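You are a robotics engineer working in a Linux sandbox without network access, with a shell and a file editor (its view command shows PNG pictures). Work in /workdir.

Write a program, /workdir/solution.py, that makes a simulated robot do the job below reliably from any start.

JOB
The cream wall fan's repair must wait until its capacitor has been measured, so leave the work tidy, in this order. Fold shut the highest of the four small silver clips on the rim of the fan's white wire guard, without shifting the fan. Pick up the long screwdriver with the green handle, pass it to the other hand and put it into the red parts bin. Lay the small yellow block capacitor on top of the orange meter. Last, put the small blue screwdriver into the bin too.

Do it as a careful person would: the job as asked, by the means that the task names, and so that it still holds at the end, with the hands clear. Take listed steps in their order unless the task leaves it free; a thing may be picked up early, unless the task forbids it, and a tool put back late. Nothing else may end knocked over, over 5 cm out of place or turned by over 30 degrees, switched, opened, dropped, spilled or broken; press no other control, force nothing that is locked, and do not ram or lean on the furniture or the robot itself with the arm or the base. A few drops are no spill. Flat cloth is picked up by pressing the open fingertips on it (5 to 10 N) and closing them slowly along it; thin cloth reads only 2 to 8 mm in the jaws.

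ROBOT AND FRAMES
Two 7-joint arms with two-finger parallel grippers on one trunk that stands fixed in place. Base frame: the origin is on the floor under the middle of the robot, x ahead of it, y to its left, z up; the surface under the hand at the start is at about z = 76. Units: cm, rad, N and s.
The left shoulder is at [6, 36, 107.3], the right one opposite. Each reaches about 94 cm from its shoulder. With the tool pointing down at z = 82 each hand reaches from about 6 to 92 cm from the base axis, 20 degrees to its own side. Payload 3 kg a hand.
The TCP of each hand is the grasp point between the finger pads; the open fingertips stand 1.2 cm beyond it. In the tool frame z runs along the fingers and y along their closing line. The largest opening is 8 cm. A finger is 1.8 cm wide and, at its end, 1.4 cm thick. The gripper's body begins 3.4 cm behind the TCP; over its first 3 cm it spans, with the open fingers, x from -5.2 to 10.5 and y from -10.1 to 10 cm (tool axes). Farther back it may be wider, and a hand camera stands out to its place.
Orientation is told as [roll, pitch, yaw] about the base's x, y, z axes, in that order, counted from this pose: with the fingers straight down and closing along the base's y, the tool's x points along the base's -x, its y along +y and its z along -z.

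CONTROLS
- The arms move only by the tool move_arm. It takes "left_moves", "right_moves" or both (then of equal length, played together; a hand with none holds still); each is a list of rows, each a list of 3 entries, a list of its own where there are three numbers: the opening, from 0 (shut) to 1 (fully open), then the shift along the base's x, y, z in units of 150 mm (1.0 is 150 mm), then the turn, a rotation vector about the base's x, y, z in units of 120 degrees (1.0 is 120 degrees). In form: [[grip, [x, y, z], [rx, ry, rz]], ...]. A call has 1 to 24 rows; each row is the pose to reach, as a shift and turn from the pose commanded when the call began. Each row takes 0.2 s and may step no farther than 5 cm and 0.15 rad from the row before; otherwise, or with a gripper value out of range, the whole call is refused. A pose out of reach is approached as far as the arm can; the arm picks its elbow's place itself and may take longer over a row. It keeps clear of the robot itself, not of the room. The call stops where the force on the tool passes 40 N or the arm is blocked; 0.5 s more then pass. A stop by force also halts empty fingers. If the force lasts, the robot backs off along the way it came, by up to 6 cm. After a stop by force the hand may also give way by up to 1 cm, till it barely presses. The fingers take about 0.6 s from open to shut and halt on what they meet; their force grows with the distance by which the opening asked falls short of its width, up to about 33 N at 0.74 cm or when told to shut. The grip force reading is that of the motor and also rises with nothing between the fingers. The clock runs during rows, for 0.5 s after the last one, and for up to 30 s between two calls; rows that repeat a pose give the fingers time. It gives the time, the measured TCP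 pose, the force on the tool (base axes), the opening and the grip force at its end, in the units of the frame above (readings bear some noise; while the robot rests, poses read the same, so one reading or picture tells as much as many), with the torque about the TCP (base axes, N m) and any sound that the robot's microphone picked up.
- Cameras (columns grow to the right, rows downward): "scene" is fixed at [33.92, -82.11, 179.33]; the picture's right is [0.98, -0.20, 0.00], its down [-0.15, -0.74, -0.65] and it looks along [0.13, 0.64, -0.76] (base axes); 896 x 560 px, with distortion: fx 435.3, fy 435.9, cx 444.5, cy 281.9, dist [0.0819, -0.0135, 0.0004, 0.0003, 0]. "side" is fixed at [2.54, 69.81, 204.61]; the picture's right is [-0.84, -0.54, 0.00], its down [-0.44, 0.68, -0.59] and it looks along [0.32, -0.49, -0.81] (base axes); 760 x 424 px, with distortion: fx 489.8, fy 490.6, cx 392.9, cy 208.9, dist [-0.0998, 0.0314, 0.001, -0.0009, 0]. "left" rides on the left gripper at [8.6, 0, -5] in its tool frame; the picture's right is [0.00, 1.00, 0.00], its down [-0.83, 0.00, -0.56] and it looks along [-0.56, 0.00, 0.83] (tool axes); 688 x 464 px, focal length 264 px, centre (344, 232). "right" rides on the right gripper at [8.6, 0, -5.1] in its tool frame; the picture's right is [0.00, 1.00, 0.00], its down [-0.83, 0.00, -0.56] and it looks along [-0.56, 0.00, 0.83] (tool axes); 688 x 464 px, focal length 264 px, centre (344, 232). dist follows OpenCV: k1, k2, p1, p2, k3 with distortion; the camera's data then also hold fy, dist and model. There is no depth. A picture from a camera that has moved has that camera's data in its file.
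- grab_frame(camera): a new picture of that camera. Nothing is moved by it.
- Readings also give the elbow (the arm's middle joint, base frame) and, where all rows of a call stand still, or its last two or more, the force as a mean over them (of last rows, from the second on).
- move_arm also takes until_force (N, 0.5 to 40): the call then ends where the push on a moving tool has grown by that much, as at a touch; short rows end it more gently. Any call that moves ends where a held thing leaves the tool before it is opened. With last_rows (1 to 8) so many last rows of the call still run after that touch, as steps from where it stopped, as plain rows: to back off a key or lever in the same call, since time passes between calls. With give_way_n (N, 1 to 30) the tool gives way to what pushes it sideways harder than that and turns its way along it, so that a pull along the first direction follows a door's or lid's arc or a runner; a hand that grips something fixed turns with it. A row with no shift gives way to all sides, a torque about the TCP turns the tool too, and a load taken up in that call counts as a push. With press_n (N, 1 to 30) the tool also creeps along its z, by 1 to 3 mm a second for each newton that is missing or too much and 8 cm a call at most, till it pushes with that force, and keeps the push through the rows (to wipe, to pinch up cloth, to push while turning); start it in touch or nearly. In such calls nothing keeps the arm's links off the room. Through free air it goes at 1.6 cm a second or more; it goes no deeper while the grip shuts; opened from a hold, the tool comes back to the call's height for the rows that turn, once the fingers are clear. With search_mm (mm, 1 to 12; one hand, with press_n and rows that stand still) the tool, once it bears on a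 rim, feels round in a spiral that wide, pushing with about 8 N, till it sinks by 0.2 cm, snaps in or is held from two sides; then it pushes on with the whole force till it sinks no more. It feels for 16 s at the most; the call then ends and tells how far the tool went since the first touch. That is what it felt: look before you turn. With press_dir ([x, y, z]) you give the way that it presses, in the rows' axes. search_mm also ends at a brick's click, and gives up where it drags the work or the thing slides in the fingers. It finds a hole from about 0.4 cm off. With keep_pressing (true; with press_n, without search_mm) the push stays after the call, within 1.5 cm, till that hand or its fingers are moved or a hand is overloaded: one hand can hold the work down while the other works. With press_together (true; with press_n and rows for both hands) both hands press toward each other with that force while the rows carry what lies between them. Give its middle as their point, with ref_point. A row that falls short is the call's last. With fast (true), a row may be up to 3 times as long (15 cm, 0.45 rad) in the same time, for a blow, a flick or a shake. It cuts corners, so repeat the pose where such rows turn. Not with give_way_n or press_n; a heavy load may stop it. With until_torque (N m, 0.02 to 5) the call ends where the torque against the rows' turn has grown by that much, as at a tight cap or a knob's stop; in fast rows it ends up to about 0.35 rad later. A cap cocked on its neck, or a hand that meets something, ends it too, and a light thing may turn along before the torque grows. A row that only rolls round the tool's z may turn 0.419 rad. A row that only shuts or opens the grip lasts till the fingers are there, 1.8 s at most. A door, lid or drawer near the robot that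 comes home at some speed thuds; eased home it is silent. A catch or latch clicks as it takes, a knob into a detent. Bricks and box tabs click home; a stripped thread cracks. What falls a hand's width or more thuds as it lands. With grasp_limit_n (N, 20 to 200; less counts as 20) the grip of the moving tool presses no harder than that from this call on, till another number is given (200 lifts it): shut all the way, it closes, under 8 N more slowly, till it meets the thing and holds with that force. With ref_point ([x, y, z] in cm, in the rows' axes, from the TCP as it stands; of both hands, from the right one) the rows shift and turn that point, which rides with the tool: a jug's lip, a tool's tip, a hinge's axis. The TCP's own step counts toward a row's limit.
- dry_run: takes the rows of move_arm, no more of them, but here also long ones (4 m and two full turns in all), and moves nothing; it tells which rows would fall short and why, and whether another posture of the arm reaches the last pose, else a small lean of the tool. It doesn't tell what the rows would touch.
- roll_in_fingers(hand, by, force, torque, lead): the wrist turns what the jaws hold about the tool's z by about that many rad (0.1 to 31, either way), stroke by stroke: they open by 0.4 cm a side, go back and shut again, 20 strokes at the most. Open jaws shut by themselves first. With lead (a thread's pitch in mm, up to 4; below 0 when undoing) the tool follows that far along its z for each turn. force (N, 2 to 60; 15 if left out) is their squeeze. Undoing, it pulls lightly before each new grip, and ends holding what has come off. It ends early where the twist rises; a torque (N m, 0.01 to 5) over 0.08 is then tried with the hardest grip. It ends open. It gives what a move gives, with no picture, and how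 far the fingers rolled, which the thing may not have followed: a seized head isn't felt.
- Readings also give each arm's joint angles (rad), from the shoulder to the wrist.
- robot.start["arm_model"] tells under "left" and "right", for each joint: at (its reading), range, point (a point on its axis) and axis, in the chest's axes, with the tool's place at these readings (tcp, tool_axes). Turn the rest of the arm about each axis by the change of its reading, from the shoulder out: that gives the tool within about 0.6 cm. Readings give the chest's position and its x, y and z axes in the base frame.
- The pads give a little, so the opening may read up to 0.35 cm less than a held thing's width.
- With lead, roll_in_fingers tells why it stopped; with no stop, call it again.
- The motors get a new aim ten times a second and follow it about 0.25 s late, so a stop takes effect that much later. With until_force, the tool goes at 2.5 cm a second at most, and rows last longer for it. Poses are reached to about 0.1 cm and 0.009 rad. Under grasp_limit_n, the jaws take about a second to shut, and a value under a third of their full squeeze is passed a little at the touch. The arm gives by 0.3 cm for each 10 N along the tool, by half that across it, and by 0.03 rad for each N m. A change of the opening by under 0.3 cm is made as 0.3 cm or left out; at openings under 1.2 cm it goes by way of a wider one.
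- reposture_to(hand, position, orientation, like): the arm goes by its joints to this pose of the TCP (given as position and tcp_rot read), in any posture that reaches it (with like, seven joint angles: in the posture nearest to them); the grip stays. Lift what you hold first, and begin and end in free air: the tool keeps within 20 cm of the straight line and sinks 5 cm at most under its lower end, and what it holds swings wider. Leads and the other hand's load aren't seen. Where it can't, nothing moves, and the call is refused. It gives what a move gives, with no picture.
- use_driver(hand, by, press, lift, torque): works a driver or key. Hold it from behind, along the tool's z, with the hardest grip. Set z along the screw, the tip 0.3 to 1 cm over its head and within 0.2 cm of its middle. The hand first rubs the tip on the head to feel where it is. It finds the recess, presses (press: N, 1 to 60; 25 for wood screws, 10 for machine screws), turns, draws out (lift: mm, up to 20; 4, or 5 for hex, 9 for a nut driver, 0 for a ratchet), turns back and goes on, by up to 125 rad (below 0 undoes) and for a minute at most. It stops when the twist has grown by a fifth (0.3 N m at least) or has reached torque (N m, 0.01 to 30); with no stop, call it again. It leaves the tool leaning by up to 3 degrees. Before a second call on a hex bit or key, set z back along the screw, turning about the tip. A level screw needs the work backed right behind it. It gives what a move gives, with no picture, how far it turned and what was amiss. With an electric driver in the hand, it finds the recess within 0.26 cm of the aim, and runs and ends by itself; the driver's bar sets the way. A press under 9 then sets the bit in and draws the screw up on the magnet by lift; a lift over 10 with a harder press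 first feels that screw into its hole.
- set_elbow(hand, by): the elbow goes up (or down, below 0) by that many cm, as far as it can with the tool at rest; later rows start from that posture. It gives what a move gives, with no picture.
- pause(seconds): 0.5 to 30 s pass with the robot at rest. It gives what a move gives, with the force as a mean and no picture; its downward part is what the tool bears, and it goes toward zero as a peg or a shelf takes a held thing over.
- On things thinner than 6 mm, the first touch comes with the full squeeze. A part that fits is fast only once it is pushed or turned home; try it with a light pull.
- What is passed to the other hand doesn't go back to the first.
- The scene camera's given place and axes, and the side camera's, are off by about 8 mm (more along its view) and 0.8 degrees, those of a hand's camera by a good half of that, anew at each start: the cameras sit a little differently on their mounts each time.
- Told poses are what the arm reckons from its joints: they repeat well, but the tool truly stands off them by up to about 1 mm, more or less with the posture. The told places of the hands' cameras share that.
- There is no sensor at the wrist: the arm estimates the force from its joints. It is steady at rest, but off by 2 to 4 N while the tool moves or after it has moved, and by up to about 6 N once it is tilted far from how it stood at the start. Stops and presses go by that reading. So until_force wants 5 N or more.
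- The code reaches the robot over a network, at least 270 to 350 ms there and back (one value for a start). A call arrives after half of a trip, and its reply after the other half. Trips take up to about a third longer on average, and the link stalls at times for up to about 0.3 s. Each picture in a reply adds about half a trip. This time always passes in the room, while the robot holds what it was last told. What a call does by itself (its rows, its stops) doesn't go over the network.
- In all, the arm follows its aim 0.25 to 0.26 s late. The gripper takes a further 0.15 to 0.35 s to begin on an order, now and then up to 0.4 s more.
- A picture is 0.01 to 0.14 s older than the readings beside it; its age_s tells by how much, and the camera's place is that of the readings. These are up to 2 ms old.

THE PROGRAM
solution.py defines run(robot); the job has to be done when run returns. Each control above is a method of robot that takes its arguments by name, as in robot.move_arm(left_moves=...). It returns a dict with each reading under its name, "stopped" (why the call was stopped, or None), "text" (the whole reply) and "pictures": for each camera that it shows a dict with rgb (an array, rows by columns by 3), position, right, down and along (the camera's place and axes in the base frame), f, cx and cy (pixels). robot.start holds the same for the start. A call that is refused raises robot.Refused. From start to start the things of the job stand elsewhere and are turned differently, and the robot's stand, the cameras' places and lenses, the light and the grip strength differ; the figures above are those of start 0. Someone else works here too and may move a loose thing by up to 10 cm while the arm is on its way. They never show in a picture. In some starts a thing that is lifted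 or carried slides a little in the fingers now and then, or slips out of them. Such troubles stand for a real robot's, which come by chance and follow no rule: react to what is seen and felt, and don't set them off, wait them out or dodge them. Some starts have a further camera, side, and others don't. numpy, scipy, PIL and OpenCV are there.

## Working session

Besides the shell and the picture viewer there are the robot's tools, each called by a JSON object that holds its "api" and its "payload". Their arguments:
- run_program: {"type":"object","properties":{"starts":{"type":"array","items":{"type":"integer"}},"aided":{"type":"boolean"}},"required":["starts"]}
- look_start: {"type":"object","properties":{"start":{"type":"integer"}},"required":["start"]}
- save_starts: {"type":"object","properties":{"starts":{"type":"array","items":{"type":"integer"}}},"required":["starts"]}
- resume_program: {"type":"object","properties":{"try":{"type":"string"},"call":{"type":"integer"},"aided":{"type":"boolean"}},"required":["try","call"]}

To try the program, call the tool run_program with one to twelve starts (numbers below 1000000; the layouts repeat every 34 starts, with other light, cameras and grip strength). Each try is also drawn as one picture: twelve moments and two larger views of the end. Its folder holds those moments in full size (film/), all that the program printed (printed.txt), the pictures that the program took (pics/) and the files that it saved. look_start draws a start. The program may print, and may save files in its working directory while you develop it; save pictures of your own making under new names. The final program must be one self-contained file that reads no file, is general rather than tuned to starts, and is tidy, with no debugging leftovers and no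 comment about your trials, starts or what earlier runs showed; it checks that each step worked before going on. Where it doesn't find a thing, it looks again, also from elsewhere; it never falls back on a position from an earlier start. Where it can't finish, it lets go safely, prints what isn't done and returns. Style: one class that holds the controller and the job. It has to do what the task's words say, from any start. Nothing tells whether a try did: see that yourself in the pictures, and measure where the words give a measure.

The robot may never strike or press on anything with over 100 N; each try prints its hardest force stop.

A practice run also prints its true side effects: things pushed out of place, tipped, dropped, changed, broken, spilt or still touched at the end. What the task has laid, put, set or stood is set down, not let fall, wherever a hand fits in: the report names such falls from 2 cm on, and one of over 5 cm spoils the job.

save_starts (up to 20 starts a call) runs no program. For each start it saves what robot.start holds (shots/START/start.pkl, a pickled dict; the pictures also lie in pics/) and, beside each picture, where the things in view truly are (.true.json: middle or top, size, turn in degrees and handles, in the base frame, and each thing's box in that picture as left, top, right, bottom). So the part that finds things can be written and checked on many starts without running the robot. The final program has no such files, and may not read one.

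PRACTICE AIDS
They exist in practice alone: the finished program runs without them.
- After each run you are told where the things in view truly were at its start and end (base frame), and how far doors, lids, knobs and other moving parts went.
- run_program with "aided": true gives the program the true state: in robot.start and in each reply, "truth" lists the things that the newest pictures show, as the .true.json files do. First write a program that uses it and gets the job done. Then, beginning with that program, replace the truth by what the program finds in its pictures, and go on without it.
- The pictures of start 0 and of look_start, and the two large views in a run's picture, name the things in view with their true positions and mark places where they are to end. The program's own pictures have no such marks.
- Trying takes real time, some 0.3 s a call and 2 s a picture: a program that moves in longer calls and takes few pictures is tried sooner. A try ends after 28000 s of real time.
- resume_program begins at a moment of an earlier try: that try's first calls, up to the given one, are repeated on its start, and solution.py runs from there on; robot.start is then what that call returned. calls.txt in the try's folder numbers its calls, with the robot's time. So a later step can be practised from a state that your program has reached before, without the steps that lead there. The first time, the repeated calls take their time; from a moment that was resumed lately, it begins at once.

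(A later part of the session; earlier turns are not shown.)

```bash
cd /workdir && ls && wc -l src/*.py && cat src/head.py src/geom.py
```

```text
__pycache__
cal0.pkl
dv.py
ed.py
fake.py
fan0.pkl
fan1.pkl
fanfit.py
fanview.py
fk.sh
lib0.py
mk.sh
mont.py
offl.py
pics
runs
sfm.py
shots
solution.py
src
start0
summ.py
t1.py
t2.py
t3.py
t4.py
tr.py
v
   50 src/dev.py
   23 src/exp.py
  170 src/geom.py
   62 src/head.py
   86 src/motion.py
  301 src/steps.py
    7 src/vis0.py
  699 total
"""Leave the fan repair tidy: shut the top guard clip, hand the green screwdriver over and put it in
the bin, lay the capacitor on the meter, put the blue screwdriver in the bin.

Lengths are in cm and angles in degrees unless they are joint angles. A place is (x, y, z, yaw): where
a thing's own origin rests and how it is turned. Everything is found with the two hand cameras.
"""
from itertools import combinations, product
from types import SimpleNamespace

import cv2
import numpy as np
from scipy.optimize import least_squares, minimize
from scipy.spatial.transform import Rotation

X, Y, UP = np.eye(3)
SIDE = {"left": 1, "right": -1}
OTHER = {"left": "right", "right": "left"}
TOOL_DOWN = np.diag([-1.0, 1.0, -1.0])
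BENCH_HEIGHT = 76.0
CAMERA_IN_TOOL = np.array([8.6, 0.0, -5.05])
HOVER = 14.0

# The hand as boxes in the tool frame: (x0, x1, y0, y1, z0, z1).
HAND_BOXES = [(-2, 2, -10.2, 10.2, -11, -3.4), (-5.2, -2.8, -1.8, 1.8, -8.5, -4.6),
              (8.0, 11.0, -1.4, 1.4, -8.3, -5.1), (3, 8, -0.6, 0.6, -10, -8),
              (-4.5, 4.5, -4.5, 4.5, -16, -11), (-3.2, 3.2, -10, 10, -16, -11)]
# Spheres that cover the forearm (back from the wrist, to its side) and the gripper (tool frame).
FOREARM = [(0, 0), (0, 7), (10, 6), (19, 2), (28, 0), (37, 0)]
GRIPPER = [(0, -7, -8), (0, 7, -8), (6, 0, -7), (0, 0, -16)]
LINK_RADIUS = 6.0

# The fan in its own frame, whose origin lies on the bench under the middle of the guard's rim.
RIM_CENTRE = np.array([0.0, 0.0, 17.08])
RIM_RADIUS = 18.93
FAN_AXIS = np.array([0.859, 0.0, 0.512])
CLIP_RADIAL = np.array([-0.397, 0.632, 0.666])
CLIP_TANGENT = np.cross(FAN_AXIS, CLIP_RADIAL)
FAN_BODY = [(-6.4, 0, 13.2, 7.5), (-10.3, 0, 10.9, 7.5), (-14.6, 0, 8.4, 7), (-18.5, 0, 6.1, 6),
            (-15.6, -19.8, 5.5, 6), (-12.8, -24.9, 9, 6), (-10, -30, 13, 6), (-15.1, -18.9, 12, 6),
            (-11.4, -24.5, 17, 6)]

# The other things as boxes in their own frames. A screwdriver's x runs from its handle to its tip.
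SOLIDS = {"bin": (-7.5, 7.5, -11.75, 11.75, 0, 12.5), "meter": (-5, 5, -9, 9, 0, 4.6),
          "capacitor": (-1.9, 2.6, -1, 1, 0, 1.8), "green": (-9.8, 9.3, -1.25, 1.25, 0, 2.5),
          "blue": (-4.6, 4.5, -0.85, 0.85, 0, 1.7)}

# Ways to take a thing. A side is the hand's yaw on it, the spot along it, the opening and a penalty.
# The first pitch is preferred, and the fingertips stay a gap above the bench.
GRASPS = {
    "green": dict(sides=[(180, -5.5, 5.5, 0), (180, -6.5, 5.5, 0.4), (180, -7.5, 5.5, 0.8)],
                  pitches=(30, 20, 40, 10), gap=0.35),
    "shaft": dict(sides=[(0, 7.1, 4, 0)], pitches=(33, 42), gap=0.2),
    "capacitor": dict(sides=[(0, 0, 4.5, 0), (180, 0, 4.5, 0), (90, 0, 6.5, 1.5), (270, 0, 6.5, 1.5)],
                      pitches=(0, 15, 30, 45, -15, -30), gap=0.55),
    "blue": dict(sides=[(0, -3.1, 4.6, 0), (180, 3.0, 3.6, 1.2)], pitches=(15, 5, 25, -8, -20), gap=0.2)}

GOALS = {"green": "bin", "capacitor": "meter", "blue": "bin"}
SIGHT = np.array([-0.342, 0.0, 0.94])
SURVEY = [((0.34, 0, -0.94), 0, 46), ((-0.28, -0.2, -0.94), 35, 36), ((0, 0, -1), -20, 44),
          ((0.34, 0, -0.94), -90, 36), ((0, -0.34, -0.94), -165, 36)]
SEARCH = [(42, 0), (42, 30), (65, 10), (42, -25), (65, -10), (65, 35), (85, 15)]
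CLIP_SIGHTS = [(0, 0, -1), (0.51, 0, -0.86), (0.92, 0, -0.39), (0.4, -0.63, -0.67)]


def turn(axis, degrees):
    return Rotation.from_rotvec(np.radians(degrees) * np.asarray(axis)).as_matrix()


def tool_axes(yaw, pitch=0.0, roll=0.0):
    """Fingers down, the camera behind them as seen along yaw; pitch lifts the camera's side."""
    return Rotation.from_euler("ZYX", [yaw, pitch, roll], degrees=True).as_matrix() @ TOOL_DOWN


def placed(place, points):
    """Points of a thing's own frame in the base frame."""
    return np.asarray(points) @ turn(UP, place[3]).T + place[:3]


def box_points(box, spacing):
    """A grid of points on the faces of a box."""
    ticks = [np.linspace(a, b, 1 + int(np.ceil((b - a) / spacing))) for a, b in np.reshape(box, (3, 2))]
    return np.array([p for p in product(*ticks) if any(v in (t[0], t[-1]) for v, t in zip(p, ticks))])


def finger_points(opening):
    """The corners of both fingers in the tool frame, at the tip, the middle and the root."""
    return np.array([[(x, side * (opening / 2 + out), z)
                      for z, thick in ((1.2, 1.4), (-1.0, 1.6), (-3.4, 2.7))
                      for x in (-0.9, 0.9) for out in (0, thick)] for side in (-1, 1)])


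class Job:
    """The controller of both arms and the job that they do."""

    def __init__(self, robot):
        self.robot = robot
        self.state = robot.start
        self.arms = {hand: self.read_arm(hand) for hand in SIDE}
        self.opening = {hand: min(8.0, self.state[hand + "_grip_width"]) for hand in SIDE}
        self.hand_points = np.vstack([box_points(box, 2.6) for box in HAND_BOXES])
        self.mount = {hand: np.zeros(6) for hand in SIDE}
        self.bench = BENCH_HEIGHT
        self.places = {}
        self.held = {}
        self.refused = {hand: [] for hand in SIDE}
        self.passed_over = False

    # ---- kinematics

    def read_arm(self, hand):
        model = self.state["arm_model"][hand]
        chest, origin = np.array(self.state["chest axes"]).T, np.array(self.state["chest position"])
        axes = np.array(model["axis"]) @ chest.T
        axes /= np.linalg.norm(axes, axis=1, keepdims=True)
        low, high = np.array(model["range"]).T
        return SimpleNamespace(
            at=np.array(model["at"]), low=low, high=high, axes=axes,
            points=np.array(model["point"]) @ chest.T + origin, tcp=chest @ model["tcp"] + origin,
            tool=Rotation.from_matrix(chest @ np.array(model["tool_axes"]).T).as_matrix())

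    def joints(self, hand):
        return np.array([self.state[hand + "_joint angles"]])

    def pose(self, hand):
        return (np.array(self.state[hand + "_position"]),
                Rotation.from_euler("xyz", self.state[hand + "_tcp_rot"]).as_matrix() @ TOOL_DOWN)

    def chain(self, hand, q):
        """For each row of joint angles: the TCP, the tool's axes, and the joints' points and axes."""
        arm = self.arms[hand]
        rot, shift = np.tile(np.eye(3), (len(q), 1, 1)), np.zeros((len(q), 3))
        points, axes = np.empty((2, len(q), 7, 3))
        for i, change in enumerate((q - arm.at).T):
            points[:, i], axes[:, i] = rot @ arm.points[i] + shift, rot @ arm.axes[i]
            rot = rot @ Rotation.from_rotvec(np.outer(change, arm.axes[i])).as_matrix()
            shift = points[:, i] - rot @ arm.points[i]
        return rot @ arm.tcp + shift, rot @ arm.tool, points, axes

    def solve(self, hand, p, rot, seed=None):
        """Joint angles for many poses and how strained each posture is (infinitely, if out of reach)."""
        arm = self.arms[hand]
        if seed is None:
            seeds = [np.tile([0, 0.3, 0, 1.7, 0, 1.6, wrist], (len(p), 1)) for wrist in (0.7, -2.3)]
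            q, strain = map(np.array, zip(*[self.solve(hand, p, rot, s) for s in seeds]))
            best = strain.argmin(0), np.arange(len(p))
            return q[best], strain[best]
        middle, half = (arm.high + arm.low) / 2, (arm.high - arm.low) / 2
        low, high = arm.low + 0.05, arm.high - 0.05
        low[3] = 0.5
        q = np.array(seed, float)
        for step in range(40):
            tcp, tool, points, axes = self.chain(hand, q)
            error = np.hstack([(p - tcp) / 30, Rotation.from_matrix(rot @ tool.transpose(0, 2, 1)).as_rotvec()])
            jac_t = np.concatenate([np.cross(axes, tcp[:, None] - points) / 30, axes], axis=2)
            ease = -(((q - middle) / half) ** 9 + q * [0, 0, 0.25, 0, 0.02, 0, 0]) * (step < 30)
            rest = error[..., None] - jac_t.transpose(0, 2, 1) @ ease[..., None]
            change = ease + (jac_t @ np.linalg.solve(jac_t.transpose(0, 2, 1) @ jac_t + 1e-3 * np.eye(6), rest))[..., 0]
            q = np.clip(q + change / np.maximum(1, np.abs(change).max(1, keepdims=True) / 0.4), low, high)
        strain = (((q - middle) / half) ** 8).sum(1) + 0.3 * q[:, 2] ** 2 + 2 * np.maximum(0, 0.9 - q[:, 3])
        return q, np.where(np.linalg.norm(error, axis=1) < 0.004, strain, np.inf)

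    # ---- room around the arms

    def distance(self, points, skip=()):
        """How far points are from the nearest known thing."""
        gap = np.full(points.shape[:-1], 50.0)
        for name, place in self.places.items():
            if name in skip:
                continue
            local = (points - place[:3]) @ turn(UP, place[3])
            if name == "fan":
                for *centre, radius in FAN_BODY:
                    gap = np.minimum(gap, np.linalg.norm(local - centre, axis=-1) - radius)
                depth = (local - RIM_CENTRE) @ FAN_AXIS
                out = np.linalg.norm(local - RIM_CENTRE - depth[..., None] * FAN_AXIS, axis=-1)
                beyond = np.stack([out - RIM_RADIUS + 3, np.abs(depth + 1) - 1], axis=-1)
                gap = np.minimum(gap, np.linalg.norm(np.maximum(beyond, 0), axis=-1) - 3.5)
            else:
                low, high = np.reshape(SOLIDS[name], (3, 2)).T
                beyond = np.maximum(low - local, local - high)
                gap = np.minimum(gap, np.linalg.norm(np.maximum(beyond, 0), axis=-1) + np.minimum(beyond.max(-1), 0))
        return gap

    def arm_spheres(self, hand, q):
        """Centres of the spheres that cover the forearm with the wrist, the gripper, and the rest of the arm."""
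        tcp, tool, joints, axes = self.chain(hand, q)
        axes[:, 4] *= np.sign(np.sum(axes[:, 4] * (joints[:, 5] - joints[:, 3]), axis=1, keepdims=True))
        shoulder, across = joints[:, 1:2], 7 * axes[:, 1:2]
        upper = np.linspace(joints[:, 1], joints[:, 3], 4, axis=1)
        return (joints[:, 5:6] - np.array(FOREARM) @ axes[:, 4:6],
                np.array(GRIPPER) @ tool.transpose(0, 2, 1) + tcp[:, None],
                np.hstack([upper + across, upper - across, shoulder - np.outer((12, 24), UP)]))

    def room(self, hand, q, opening, skip=()):
        """For each posture, the least gap between the arm, its hand or its load and what stands about."""
        tcp, tool, _, _ = self.chain(hand, q)
        tips = finger_points(opening).reshape(-1, 3)
        if hand in self.held:
            load = self.held[hand]
            tips = np.vstack([tips, box_points(SOLIDS[load.name], 4) @ load.axes.T + load.origin])
        points = np.vstack([self.hand_points, tips]) @ tool.transpose(0, 2, 1) + tcp[:, None]
        forearm, gripper, _ = self.arm_spheres(hand, q)
        gaps = [self.distance(points, skip), points[:, :len(self.hand_points), 2] - self.bench,
                self.distance(forearm) - LINK_RADIUS, forearm[..., 2] - self.bench - LINK_RADIUS]
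        if "arm" not in skip:
            other = np.hstack(self.arm_spheres(OTHER[hand], self.joints(OTHER[hand])))[0]
            apart = np.linalg.norm(np.hstack([forearm, gripper])[:, :, None] - other, axis=-1)
            gaps.append(apart.min(2) - 2 * LINK_RADIUS - 0.5)
        return np.hstack(gaps).min(1)

    def costs(self, hand, p, rot, opening, skip=(), margin=1.5, entry=HOVER * UP):
        """The postures from which poses are entered, and what speaks against each pose."""
        q, cost = self.solve(hand, p, rot)
        ok = np.isfinite(cost)
        if ok.any():
            room = self.room(hand, q[ok], opening, skip)
            q[ok], strain = self.solve(hand, (p + entry)[ok], rot[ok], q[ok])
            cost[ok] += strain + np.where(room > margin / 8, 6 * np.maximum(0, 1 - room / margin) ** 2, np.inf)
        for posture in self.refused[hand]:
            cost[np.abs(q - posture).max(1) < 0.25] += 10
        return q, cost

    def choose(self, hand, options, opening, **limits):
        """The best of some poses, each a namespace with p, rot and a penalty; it gets its posture as q."""
        p, rot = np.array([o.p for o in options]), np.array([o.rot for o in options])
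        q, cost = self.costs(hand, p, rot, opening, **limits)
        cost += [o.penalty for o in options] + 0.03 * np.abs(q - self.joints(hand)).max(1)
        best = cost.argmin()
        if not np.isfinite(cost[best]):
            raise RuntimeError(f"the {hand} hand has no clear way there")
        options[best].q, options[best].cost = q[best], cost[best]
        return options[best]
```

```bash
cd /workdir && cat src/motion.py src/vis0.py src/steps.py
```

```text
    # ---- motion

    def command(self, control, **arguments):
        """Call a control, keep its readings and notice a load that has left the fingers."""
        self.state = getattr(self.robot, control)(**arguments)
        for hand, load in list(self.held.items()):
            if self.state[hand + "_grip_width"] < 0.4 * load.width:
                del self.held[hand]
                raise RuntimeError(f"the {load.name} left the {hand} hand")

    def glide(self, hand, p, rot=None, step=3.0, **limits):
        """Move in a straight line. Tells whether nothing stopped the hand."""
        while True:
            here, axes = self.pose(hand)
            shift = p - here
            twist = np.zeros(3) if rot is None else Rotation.from_matrix(rot @ axes.T).as_rotvec()
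            count = 1 + int(max(np.linalg.norm(shift) / step, np.linalg.norm(twist) / 0.12))
            rows = [[self.opening[hand] / 8, (shift * k / count / 15).tolist(),
                     (twist * k / count / np.radians(120)).tolist()] for k in range(1, min(count, 24) + 1)]
            self.command("move_arm", **{hand + "_moves": rows}, **limits)
            if self.state["stopped"] or count <= 24:
                return not self.state["stopped"]
            if np.linalg.norm(self.pose(hand)[0] - here) < 0.05 * np.linalg.norm(shift):
                return False

    def grip(self, hand, opening):
        """Set the fingers' opening and return the width that they stop at."""
        self.opening[hand] = opening
        self.command("move_arm", **{hand + "_moves": [[opening / 8, [0, 0, 0], [0, 0, 0]]] * 2})
        return self.state[hand + "_grip_width"]

    def swing(self, hand, p, rot, q, splits=2):
        """Move by the joints. A swing that is refused is tried again in two halves."""
        try:
            self.command("reposture_to", hand=hand, position=p.tolist(), like=q.tolist(),
                         orientation=Rotation.from_matrix(rot @ TOOL_DOWN).as_euler("xyz").tolist())
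        except self.robot.Refused:
            if not splits:
                return False
            half = (self.joints(hand) + q) / 2
            (half_p,), (half_rot,), _, _ = self.chain(hand, half)
            return (self.swing(hand, half_p, half_rot, half[0], splits - 1)
                    and self.swing(hand, p, rot, q, splits - 1))
        return not self.state["stopped"]

    def travel(self, hand, p, rot, q):
        """Go to a pose by the joints, rising first as far as it takes to pass over what stands about."""
        here, axes = self.pose(hand)
        routes = []
        for level in self.bench + np.arange(14, 60, 5):
            ends = np.array([here, p])
            ends[:, 2] = np.maximum(ends[:, 2], level)
            angles, strain = self.solve(hand, ends, np.array([axes, rot]), np.vstack([self.joints(hand), q]))
            if np.isfinite(strain).all():
                room = self.room(hand, np.linspace(*angles, 16)[1:-1], self.opening[hand]).min()
                routes.append((round(min(room, 4.0)), ends, angles[1]))
                if room > 3.5:
                    break
        room, (start, end), like = max(routes, key=lambda route: route[0], default=(0, (here, p), q))
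        if room > 0:
            if start[2] > here[2] + 0.5:
                self.glide(hand, start)
            if self.swing(hand, end, rot, like) and end[2] > p[2] + 0.1:
                self.glide(hand, p, rot)
        if np.linalg.norm(self.pose(hand)[0] - p) > 1.0 or np.abs(self.pose(hand)[1] - rot).max() > 0.1:
            self.refused[hand].append(q)
            raise RuntimeError(f"the {hand} arm found no way")

    def go_to(self, hand, p, rot):
        q, strain = self.solve(hand, np.array([p]), np.array([rot]))
        if not np.isfinite(strain[0]):
            raise RuntimeError(f"a pose is out of the {hand} arm's reach")
        self.travel(hand, np.asarray(p, float), rot, q[0])

    def park(self, hand):
        p = np.array([30.0, 78.0 * SIDE[hand], self.bench + 48])
        if np.linalg.norm(self.pose(hand)[0] - p) > 2:
            self.go_to(hand, p, tool_axes(0))

    def release(self, hand, way_out):
        """Open the fingers a little and draw the hand back."""
        load = self.held.pop(hand)
        self.grip(hand, load.width + 1.6)
        self.glide(hand, self.pose(hand)[0] + 0.25 * way_out, step=1.0)
        self.glide(hand, self.pose(hand)[0] + 0.75 * way_out)

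    # ---- vision

    def snap(self, hand):
        self.last_reply = reply = self.robot.grab_frame(camera=hand)
        picture = reply["pictures"][hand]
        return SimpleNamespace(hand=hand, picture=picture, tool=self.pose(hand), opening=self.state[hand + "_grip_width"])

    # ---- looking about

    def look_at(self, hand, target, distance, sight=-UP, yaws=range(0, 360, 30)):
        """Take a picture of a point, looking along the given line of sight as nearly as is easy."""
        options = []
        for yaw, pitch, roll in product(yaws, range(-40, 81, 20), (-40, -20, 0, 20, 40)):
            rot = tool_axes(yaw, pitch, roll)
            options.append(SimpleNamespace(p=target - rot @ (CAMERA_IN_TOOL + distance * SIGHT), rot=rot,
                                           penalty=4 * np.linalg.norm(rot @ SIGHT - sight) + 0.003 * abs(roll)))
        best = self.choose(hand, options, self.opening[hand], margin=6, entry=0 * UP)
        self.travel(hand, best.p, best.rot, best.q)
        return self.snap(hand)

    def survey(self):
        """Calibrate both hand cameras on the bench's grain and find the things of the job."""
        views = [self.snap(hand) for hand in SIDE]
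        for hand in ("right", "left"):
            self.park(OTHER[hand])
            side = SIDE[hand]
            middle = np.array([43.0, 20.0 * side, self.bench])
            views += [self.look_at(hand, middle, distance, np.multiply(sight, (1, side, 1)), [yaw * side])
                      for sight, yaw, distance in SURVEY]
            self.calibrate(hand, views[-len(SURVEY):], middle)
        for name in ("bin", "meter", "fan", "green", "capacitor", "blue"):
            place = self.locate(name, views)
            if place is not None:
                self.places[name] = place

    def find(self, name, hand):
        """Look for a thing where it was last seen, and then all over the bench."""
        spots = [np.array([x, y * SIDE[hand], self.bench]) for x, y in SEARCH]
        if name in self.places:
            spots.insert(0, self.places[name][:3])
        for spot in spots:
            try:
                view = self.look_at(hand, spot, 36)
            except RuntimeError:
                continue
            place = self.locate(name, [view])
            if place is not None:
                self.places[name] = place
                return
        raise RuntimeError(f"the {name} is nowhere to be seen")

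    def still_there(self, name, hand, slack):
        """Look once more from where the hand is. Tells whether the thing is where it was thought to be."""
        before = self.places[name]
        place = self.locate(name, [self.snap(hand)], before)
        if place is None:
            raise RuntimeError(f"the {name} is no longer in sight")
        self.places[name] = place
        corners = box_points(SOLIDS[name], 30)
        return np.abs(placed(place, corners) - placed(before, corners))[:, :2].max() < slack

    # ---- the clip

    def shut_clip(self):
        """Draw the shut fingertips across the rim, so that they fold the clip over."""
        hand = "left"
        self.grip(hand, 8)
        if "fan" not in self.places:
            self.find("fan", hand)
        hinge = placed(self.places["fan"], RIM_CENTRE + RIM_RADIUS * CLIP_RADIAL)
        views = [self.look_at(hand, hinge, 20, turn(UP, self.places["fan"][3]) @ sight) for sight in CLIP_SIGHTS]
        self.places["fan"] = place = self.locate("fan", views, self.places["fan"])
        hinge = placed(place, RIM_CENTRE + RIM_RADIUS * CLIP_RADIAL)
        axis, radial = np.array([FAN_AXIS, CLIP_RADIAL]) @ turn(UP, place[3]).T
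        rot = np.column_stack([-axis, np.cross(radial, axis), -radial])

        def tips_at(lead, height):
            return hinge + (lead - 0.9) * axis + (height + 1.2) * radial

        self.grip(hand, 0)
        self.go_to(hand, tips_at(-1.9, 9), rot)
        self.snap(hand)
        self.glide(hand, tips_at(-1.9, 3), rot)
        self.snap(hand)
        clicked = False
        for height in (0.7, 0.4):
            free = self.glide(hand, tips_at(-1.9, height), rot, step=0.5, until_force=6)
            for lead in np.arange(-0.4, 1.0, 0.17):
                if clicked or not free:
                    break
                free = self.glide(hand, tips_at(lead, height), rot, step=0.3, until_force=6)
                clicked = "click" in self.state["text"]
            self.glide(hand, self.pose(hand)[0] - 0.6 * axis + 0.6 * radial, step=0.3)
            self.glide(hand, tips_at(-1.9, 3), rot, step=1.0)
            if clicked:
                break
        self.snap(hand)
        self.glide(hand, tips_at(-1.9, 9), rot)
        if not clicked:
            raise RuntimeError("the clip did not click shut")

    # ---- picking up and putting down

    def plan_grasp(self, name, hand):
        """The easiest way to take a thing from the bench, and to set it down, without touching anything else."""
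        place, grasp = self.places[name], GRASPS[name]
        if name == "green" and hand == "left":
            grasp = GRASPS["shaft"]
        found = []
        for (yaw, along, opening, dislike), pitch in product(grasp["sides"], grasp["pitches"]):
            axes, options = tool_axes(yaw, pitch), []
            lowest = (finger_points(0) @ axes.T)[..., 2].min()
            spot = np.array([along, 0, 0])
            tcp = spot + SOLIDS[name][5] / 2 * UP - 0.5 * axes[:, 2]
            tcp[2] = max(tcp[2], grasp["gap"] - lowest)
            for skew in (0, -12, 12, -24, 24, -35, 35):
                options.append(SimpleNamespace(
                    p=placed(place, spot + turn(UP, skew) @ (tcp - spot)), rot=turn(UP, place[3] + skew) @ axes,
                    opening=opening, load=SimpleNamespace(name=name, axes=axes.T, origin=-tcp @ axes),
                    penalty=dislike + 0.03 * abs(pitch - grasp["pitches"][0]) + 0.04 * abs(skew) + (skew / 25) ** 2
                    + 0.05 * max(0, -10 - SIDE[hand] * place[1])))
            try:
                best = self.choose(hand, options, opening, skip=[name], margin=2)
                if name != "green" and GOALS[name] in self.places:
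                    best.cost += self.choose(hand, self.put_poses(best.load), opening, skip=[GOALS[name]]).cost
            except RuntimeError:
                continue
            best.hand = hand
            found.append(best)
        return min(found, key=lambda o: o.cost, default=SimpleNamespace(cost=np.inf, hand=hand))

    def pick(self, name, hand):
        self.park(OTHER[hand])
        self.grip(hand, 8)
        self.find(name, hand)
        for _ in range(3):
            grasp = self.plan_grasp(name, hand)
            if not np.isfinite(grasp.cost):
                raise RuntimeError(f"the {hand} hand can't get at the {name}")
            self.travel(hand, grasp.p + HOVER * UP, grasp.rot, grasp.q)
            before = self.places[name]
            if not self.still_there(name, hand, 1.0):
                continue
            place = self.places[name]
            rot = turn(UP, place[3] - before[3]) @ grasp.rot
            p = placed(place, (grasp.p - before[:3]) @ turn(UP, before[3]))
            self.opening[hand] = grasp.opening
            self.glide(hand, p + 3 * UP, rot)
            if not (self.glide(hand, p, rot, step=0.5, until_force=8) and self.still_there(name, hand, 0.8)):
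                self.glide(hand, p + HOVER * UP)
                self.grip(hand, 8)
                self.still_there(name, hand, 1.0)
                continue
            grasp.load.width = self.grip(hand, 0)
            if grasp.load.width < 0.08:
                raise RuntimeError(f"the fingers closed beside the {name}")
            self.held[hand] = grasp.load
            del self.places[name]
            self.glide(hand, p + 3 * UP, step=1.0)
            self.glide(hand, p + HOVER * UP)
            return
        raise RuntimeError(f"the {name} did not stay where it was seen")

    def hand_over(self):
        """The right hand holds the green screwdriver out, and the left takes it by the shaft."""
        load = self.held["right"]
        self.check_load("right")
        take_axes = turn(X, -90) @ tool_axes(0, GRASPS["shaft"]["pitches"][0])
        take_tcp = np.array([GRASPS["shaft"]["sides"][0][1], 0, 1.25]) - 0.5 * take_axes[:, 2]
        heading, roll, *spot = np.array(list(product(
            (-20, 10, 40, 70), (20, 45), range(42, 76, 8), range(-20, 30, 8), (10, 15, 20, 26)))).T
        axes = Rotation.from_euler("ZX", np.column_stack([heading, roll]), degrees=True).as_matrix()
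        origin = np.column_stack(spot) + self.bench * UP
        give_rot, take_rot = axes @ load.axes.T, axes @ take_axes
        give_p, take_p = origin - give_rot @ load.origin, origin + axes @ take_tcp
        give_q, give_cost = self.costs("right", give_p, give_rot, 5.5, margin=5)
        take_q, take_cost = self.costs("left", take_p, take_rot, 4, ["arm"], 5, -9 * take_rot[:, :, 2])
        beneath = np.hstack([np.linspace(self.pose("right")[0], origin, 6, axis=1),
                             np.linspace(give_p, take_p, 3, axis=1)])
        beneath[..., 2] = self.bench + 1
        cost = give_cost + take_cost + 0.08 * spot[2] + 0.25 * np.maximum(0, 9 - self.distance(beneath).min(1))
        best = cost.argmin()
        if not np.isfinite(cost[best]):
            raise RuntimeError("there is no room for passing the screwdriver")
        self.travel("right", give_p[best], give_rot[best], give_q[best])
        self.grip("left", 5)
        self.travel("left", take_p[best] - 9 * take_rot[best][:, 2], take_rot[best], take_q[best])
        self.check_load("right", ["right", "left"])
        p, rot = self.pose("right")
        axes = rot @ load.axes
        if not self.glide("left", p + rot @ load.origin + axes @ take_tcp, axes @ take_axes, 1.0, until_force=8):
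            raise RuntimeError("the left hand was stopped before the screwdriver")
        self.snap("left")
        width = self.grip("left", 0)
        if width < 0.08:
            raise RuntimeError("the left hand closed beside the shaft")
        self.held["left"] = SimpleNamespace(name="green", axes=take_axes.T, origin=-take_tcp @ take_axes, width=width)
        self.passed_over = True
        self.release("right", -9 * rot[:, 2])
        self.park("right")

    def put_poses(self, load):
        """The tool's poses for setting a load down."""
        if load.name == "capacitor":
            place, options = self.places["meter"], []
            for yaw, skew in product((0, 180), (0, -15, 15)):
                rot = turn(UP, place[3] + yaw + skew) @ load.axes.T
                options.append(SimpleNamespace(p=placed(place, [0, 0.35, 3.6]) - rot @ load.origin, rot=rot,
                                               penalty=0.1 * abs(skew)))
            return options
        place = self.places["bin"]
        if load.name == "green":
            return [SimpleNamespace(p=placed(place, [0, 5.8 * way, 9.5]), rot=tool_axes(place[3] + 90 * way),
                                    penalty=0) for way in (1, -1)]
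        return [SimpleNamespace(p=placed(place, [-4.45 * way, -2.3, 3.8]), penalty=0,
                                rot=tool_axes(place[3] + 90 - 90 * way, 33, -8 * way)) for way in (1, -1)]

    def put(self, hand):
        """Carry the load to the bin or the meter, lower it till it is down, and let go."""
        self.park(OTHER[hand])
        load = self.held[hand]
        target = GOALS[load.name]
        touch = 1.2 * (target == "meter")
        if target not in self.places:
            self.find(target, hand)
        for _ in range(4):
            best = self.choose(hand, self.put_poses(load), load.width + 1.6, skip=[target], margin=2,
                               entry=18 * UP)
            self.travel(hand, best.p + 18 * UP, best.rot, best.q)
            if not (self.check_load(hand) and self.still_there(target, hand, 1.0)):
                continue
            best = min(self.put_poses(load),
                       key=lambda o: np.linalg.norm(o.p - best.p) + 20 * np.abs(o.rot - best.rot).max())
            self.glide(hand, best.p + 18 * UP, best.rot)
            free = self.glide(hand, best.p - touch * UP, best.rot, step=0.8, until_force=7)
            above = self.pose(hand)[0][2] - best.p[2]
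            if above < 1.0 and not (free and touch) and self.still_there(target, hand, 1.0):
                if not free:
                    self.glide(hand, self.pose(hand)[0] + 0.1 * UP)
                self.release(hand, 18 * UP)
                return
            self.glide(hand, best.p + 18 * UP)
            self.still_there(target, hand, 1.0)
        raise RuntimeError(f"the {load.name} could not be set down at the {target}")

    def confirm(self, name, hand, target, height):
        """Look whether a thing lies within the outline of the bin or the meter."""
        place = self.places[target]
        self.grip(hand, 8)
        view = self.look_at(hand, place[:3] + height * UP, 34)
        seen = self.locate(name, [view], place + [0, 0, height, 0])
        if seen is None or (np.abs((seen[:3] - place[:3]) @ turn(UP, place[3]))[:2] > SOLIDS[target][1:4:2]).any():
            raise RuntimeError(f"the {name} is not at the {target}")

    # ---- the job

    def stow_green(self):
        if not self.held:
            self.pick("green", "left" if self.passed_over else "right")
        if not self.passed_over:
            self.hand_over()
        self.put("left")
        self.confirm("green", "left", "bin", 0.7)

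    def bring(self, name):
        """Take a thing to its goal with whichever hand does it more easily."""
        if not self.held:
            for hand in SIDE:
                self.park(hand)
            if name not in self.places:
                self.find(name, "right")
            self.pick(name, min((self.plan_grasp(name, hand) for hand in SIDE), key=lambda o: o.cost).hand)
        hand, = self.held
        self.put(hand)
        self.confirm(name, hand, GOALS[name], 3.6 if name == "capacitor" else 0.7)

    def back_off(self):
        """After a failed attempt, take the hands up and away from whatever they were at."""
        for hand in SIDE:
            if hand not in self.held:
                self.grip(hand, max(self.opening[hand], self.state[hand + "_grip_width"] + 1.5) if self.opening[hand] < 6 else 8)
            p, rot = self.pose(hand)
            if p[2] < self.bench + HOVER:
                self.glide(hand, p + HOVER * UP)

    def run(self):
        steps = [("find the things", self.survey), ("shut the clip", self.shut_clip),
                 ("pass the green screwdriver over and put it in the bin", self.stow_green),
                 ("lay the capacitor on the meter", lambda: self.bring("capacitor")),
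                 ("put the blue screwdriver in the bin", lambda: self.bring("blue"))]
        failures = 0
        while steps and failures < 4:
            try:
                if failures:
                    self.back_off()
                steps[0][1]()
                steps, failures = steps[1:], 0
            except (RuntimeError, self.robot.Refused) as trouble:
                print(f"Trying to {steps[0][0]}: {trouble}.")
                failures += 1
        for hand in SIDE:
            self.park(hand)
        print("Not done: " + "; ".join(title for title, _ in steps) + "." if steps else "All done.")


def run(robot):
    Job(robot).run()
```

```bash
cd /workdir && cat src/dev.py sfm.py fanfit.py offl.py ed.py mk.sh mont.py; ls runs; ls runs/010_start0 | head -80
```

```text
import pickle, sys, traceback, time
NAMES={'green screwdriver':'green','odds bin':'bin','old capacitor':'capacitor','capacitor meter':'meter','small blue screwdriver':'blue'}
def _place(k,t):
    if k=='fan': return np.array([t['pivot'][0]+12.53,t['pivot'][1]-6.55,76,30.27])
    return np.array([*t['centre'][:2],76.2 if k=='green' and t['centre'][2]>77.3 else 76.0,t['yaw']])
class Dev(Job):
    TRUTH=True
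    def __init__(s,robot):
        super().__init__(robot); s.n=0; s.tr={}; s.note(robot.start)
    def note(s,r):
        out={}
        for t in r.get('truth') or []:
            k='fan' if t['name']=='upper loop-side guard clip' else NAMES.get(t['name'],t['name'])
            out[k]=t
        s.tr.update(out); return out
    def snap(s,hand):
        v=super().snap(hand); now=s.note(s.last_reply)
        f=sys._getframe(1); tags=[]
        while f and f.f_code.co_name!='run':
            if f.f_code.co_name not in('<listcomp>',): tags.append(f.f_code.co_name)
            f=f.f_back
        tag='.'.join(reversed(tags))
        p=dict(s.last_reply['pictures'][hand]); rgb=p.pop('rgb')
        held={h:dict(vars(l)) for h,l in s.held.items()}
        pickle.dump(dict(hand=hand,tag=tag,pic=p,png=cv2.imencode('.png',rgb[...,::-1])[1],truth=now,alltruth=dict(s.tr),held=held,
            poses={h:s.pose(h) for h in SIDE},widths={h:s.state[h+'_grip_width'] for h in SIDE},joints={h:s.joints(h) for h in SIDE},places=dict(s.places),mount=dict(s.mount),bench=s.bench),open(f'v{s.n:03d}.pkl','wb'))
        print(f'  [pic {s.n} {hand} {tag}]'); s.n+=1
        return v
    def command(s,control,**a):
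        try: super().command(control,**a)
        finally:
            st=s.state; h=a.get('hand') or ('left' if 'left_moves' in a else 'right')
            extra=[l for l in st['text'].split('\n') if 'heard' in l or 'reach' in l]
            print(f"  {st['clock']:.0f} {sys._getframe(2).f_code.co_name}/{control[:1]} {h[0]} {np.round(st[h+'_position'],1).tolist()} F{np.round(st[h+'_wrist_force'],0).tolist()} w{st[h+'_grip_width']} g{st[h+'_finger_force']:.0f} q{np.round(st[h+'_joint angles'],1).tolist()}",(st['stopped'] or '')[:60],*extra)
    def locate(s,name,views,near=None):
        if not s.TRUTH: return super().locate(name,views,near)
        return _place(name,s.tr[name]) if name in s.tr else None
    def calibrate(s,*a):
        if not s.TRUTH: return super().calibrate(*a)
    def check_load(s,hand,cams=None):
        if not s.TRUTH: return super().check_load(hand,cams)
        for c in cams or [hand]: s.snap(c)
        l=s.held[hand]; p,R=s.pose(hand); t=s.tr[l.name]
        c=p+R@(l.origin+l.axes@[0,0,SOLIDS[l.name][5]/2]); d=R@l.axes[:,0]
        print('  load',l.name,'believed',c.round(1),'yaw %.0f el %.0f'%(np.degrees(np.arctan2(d[1],d[0])),np.degrees(np.arcsin(d[2]))),'true',t['centre'],t.get('yaw'),t.get('tilt'))
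        return True
def run(robot):
    Dev(robot).run()
from dv import *
from lib0 import *
from scipy.optimize import least_squares
import itertools
def corr(p,c):
    M=np.c_[p['right'],p['down'],p['along']]; M=Rot.from_matrix(M).as_matrix()
    q=dict(p); N=M@Rot.from_rotvec(c[3:6]).as_matrix()
    q['position']=p['position']+M@c[:3]; q['right'],q['down'],q['along']=N.T; return q
def ray(p,u):
    u=np.asarray(u,float); return p['along']+((u[...,:1]-p['cx'])*p['right']+(u[...,1:]-p['cy'])*p['down'])/p['f']
def onz(p,u,z):
    d=ray(p,u); return p['position']+d*((z-p['position'][2])/d[...,2:])
def calib(P,ctr,res=0.08,half=22):
    g=np.arange(-half,half,res); X,Y=np.meshgrid(g+ctr[0],g+ctr[1],indexing='ij'); W=np.stack([X,Y,X*0+76],-1)
    c=np.zeros(7)
    for rnd,sr in enumerate((18,5)):
        O=[];V=[]
        for p in P:
            u=proj(corr(p,c),W).astype('f4'); im=np.log(p['rgb'].astype('f4').sum(2)+10)
            o=cv2.remap(im,u[...,0],u[...,1],cv2.INTER_CUBIC); o=cv2.GaussianBlur(o,(0,0),1)-cv2.GaussianBlur(o,(0,0),6)
            O.append(o); V.append((u[...,0]>20)&(u[...,0]<668)&(u[...,1]>20)&(u[...,1]<285))
        obs=[];h=14
        for i,j in itertools.combinations(range(len(P)),2):
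            pts=cv2.goodFeaturesToTrack(O[i],150,0.001,14,mask=(V[i]&V[j]).astype('u1'),blockSize=7)
            if pts is None: continue
            for x,y in pts[:,0].astype(int):
                if min(x,y)<h+sr+1 or max(x,y)>len(g)-h-sr-2: continue
                m=cv2.matchTemplate(O[j][y-h-sr:y+h+sr+1,x-h-sr:x+h+sr+1],O[i][y-h:y+h+1,x-h:x+h+1],cv2.TM_CCOEFF_NORMED)
                _,v,_,(a,b)=cv2.minMaxLoc(m)
                if v<0.75 or min(a,b)==0 or max(a,b)==2*sr: continue
                da=0.5*(m[b,a-1]-m[b,a+1])/(m[b,a-1]-2*m[b,a]+m[b,a+1]); db=0.5*(m[b-1,a]-m[b+1,a])/(m[b-1,a]-2*m[b,a]+m[b+1,a])
                A=W[y,x]; Bq=A+np.array([b+db-sr,a+da-sr,0])*res
                obs.append((i,j,*proj(corr(P[i],c),A),*proj(corr(P[j],c),Bq)))
        obs=np.array(obs)
        def f(c):
            Q=[corr(p,c) for p in P]; r=np.zeros((len(obs),2))
            for k,q in enumerate(Q):
                m=obs[:,0]==k; r[m]+=onz(q,obs[m,2:4],76+c[6])[:,:2]
                m=obs[:,1]==k; r[m]-=onz(q,obs[m,4:6],76+c[6])[:,:2]
            return r.ravel()
        s=least_squares(f,c,loss='cauchy',f_scale=0.06); c=s.x
        print(len(obs),np.round(c[:3],3),np.round(np.degrees(c[3:6]),2),'dz',round(c[6],3),'med',np.median(np.abs(s.fun)))
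    return c
if __name__=='__main__':
    out={}
    for h,ctr in(('left',(52,45)),('right',(48,8))):
        P=[load(f)[0] for f in sorted(glob.glob(f'runs/005_start0/cal_{h}*.pkl'))]
        out[h]=calib(P,ctr)
    pickle.dump(out,open('cal0.pkl','wb'))
from sfm import *
from scipy.optimize import minimize
from scipy.ndimage import map_coordinates
c=load('cal0.pkl')
P=[corr(load(f)[0],c['left']) for f in sorted(glob.glob('runs/005_start0/clip*.pkl')+glob.glob('runs/003_start0/clip*.pkl'))]
piv=np.array([79.0,22.5,105.7]); tan=unit([0.11,-0.83,0.54]); ax=unit([0.77,0.41,0.47]); ax=unit(ax-tan*(ax@tan)); rad=np.cross(tan,ax)
F0=np.c_[ax,rad,tan]
def grads(p,s):
    g=cv2.GaussianBlur(np.log(p['rgb'].astype('f4').mean(2)+15),(0,0),s); return cv2.Sobel(g,-1,1,0)/8,cv2.Sobel(g,-1,0,1)/8
def model(x):
    F=Rot.from_rotvec(F0@[0,x[3]*.05,x[4]*.05]).as_matrix()@F0; top=piv+F0@x[:3]; R=17.5+x[5]
    return top-F[:,1]*R,F,R
th=np.radians(np.arange(-75,75,1.0))
def score(x,G):
    C,F,R=model(x); X=C+R*(np.cos(th)[:,None]*F[:,1]+np.sin(th)[:,None]*F[:,2]); T=-np.sin(th)[:,None]*F[:,1]+np.cos(th)[:,None]*F[:,2]
    s=0
    for p,(gx,gy) in zip(P,G):
        n=np.cross(X-p['position'],T); n/=np.linalg.norm(n,axis=1)[:,None]
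        for sg in(-1,1):
            u=proj(p,X+sg*n*0.21); d=proj(p,X+n)-proj(p,X); d/=np.linalg.norm(d,axis=1)[:,None]
            v=map_coordinates(gx,u.T[::-1],order=1)*d[:,0]+map_coordinates(gy,u.T[::-1],order=1)*d[:,1]
            s+=np.tanh(np.abs(v)*8).mean()
    return -s
if __name__=='__main__':
    x=np.array([0.1,-0.3,0.1,-0.1,1.2,1.1,0.])
    for s in(1.3,0.8):
        G=[grads(p,s) for p in P]
        best=None
        for k in range(3):
            r=minimize(score,x+np.random.randn(7)*0.15*s*(k>0),args=(G,),method='Nelder-Mead',options=dict(maxfev=1200,initial_simplex=None if 0 else x+np.random.randn(8,7)*0.25*s))
            if best is None or r.fun<best.fun: best=r
        x=best.x; print(s,np.round(x,2),best.fun)
    C,F,R=model(x); print(C,F.T,R,0.25+x[6]*.2); print('pivot in frame',(piv-C)@F)
    for X in([78.3,22.6,106.0],[78,22.7,106.2],[89.1,32.2,82.1],[99.7,-1.8,95.6],[90.8,15.5,92.5],[82.0,9.6,86.1],[91.2,5.3,89.1]): print(np.round((np.array(X)-C)@F,2))
    pickle.dump((C,F,R),open('fan0.pkl','wb'))
import pickle,numpy as np,types,importlib,time,sys
from tr import truths
def build(parts):
    ns={}; exec(''.join(open(f'src/{p}.py').read() for p in parts),ns); return ns
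NAMES={'green screwdriver':'green','odds bin':'bin','old capacitor':'capacitor','capacitor meter':'meter','small blue screwdriver':'blue'}
def true_places(T):
    P={}
    for n,k in NAMES.items():
        if n in T: P[k]=np.array([*T[n]['centre'][:2],76.2 if k=='green' else 76.0,T[n]['yaw']])
    c=T.get('upper loop-side guard clip')
    if c: P['fan']=np.array([c['pivot'][0]+12.53,c['pivot'][1]-6.55,76,30.27])
    return P
def job(ns,s):
    r=types.SimpleNamespace(start=pickle.load(open(f'shots/{s}/start.pkl','rb')))
    j=ns['Job'](r); j.places=true_places(truths(s)); return j
def edit(f,pairs):
    f=f if '/' in f or f.endswith('.py') else f'/workdir/src/{f}.py'
    s=open(f).read()
    for a,b in pairs:
        assert a in s,a
        s=s.replace(a,b)
    open(f,'w').write(s)
def between(f,a,b,new):
    f=f'/workdir/src/{f}.py'; s=open(f).read(); i=s.index(a); j=s.index(b,i) if b else len(s)
    open(f,'w').write(s[:i]+new+s[j:])
#!/bin/bash
# usage: mk.sh parts...
cd /workdir; rm -f solution.py; for p in "$@"; do cat src/$p.py >> solution.py; done; python3 -m py_compile solution.py && wc -l solution.py
import sys,cv2,numpy as np
def mont(files,cols,out,scale=1.0,labels=None):
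    ims=[cv2.imread(f) if isinstance(f,str) else f for f in files]
    ims=[cv2.resize(i,None,fx=scale,fy=scale,interpolation=cv2.INTER_AREA if scale<1 else cv2.INTER_CUBIC) for i in ims]
    h=max(i.shape[0] for i in ims);w=max(i.shape[1] for i in ims)
    rows=(len(ims)+cols-1)//cols
    M=np.zeros((rows*h,cols*w,3),np.uint8)
    for k,i in enumerate(ims):
        r,c=divmod(k,cols);M[r*h:r*h+i.shape[0],c*w:c*w+i.shape[1]]=i
        if labels: cv2.putText(M,str(labels[k]),(c*w+4,r*h+16),0,0.55,(0,255,255),2)
    cv2.imwrite(out,M)
003_start0
004_start0
005_start0
006_start0
007_start0
008_start0
008_start1
009_start0
010_start0
010_start15
010_start19
010_start2
010_start29
010_start4
010_start6
010_start7
calls.txt
film
film.png
pics
printed.txt
solution.py
v000.pkl
v001.pkl
v002.pkl
v003.pkl
v004.pkl
v005.pkl
v006.pkl
v007.pkl
v008.pkl
v009.pkl
v010.pkl
v011.pkl
v012.pkl
v013.pkl
v014.pkl
v015.pkl
v016.pkl
v017.pkl
v018.pkl
v019.pkl
v020.pkl
v021.pkl
v022.pkl
v023.pkl
v024.pkl
v025.pkl
v026.pkl
v027.pkl
v028.pkl
v029.pkl
v030.pkl
v031.pkl
v032.pkl
v033.pkl
v034.pkl
v035.pkl
v036.pkl
v037.pkl
v038.pkl
v039.pkl
v040.pkl
v041.pkl
v042.pkl
v043.pkl
v044.pkl
v045.pkl
v046.pkl
```

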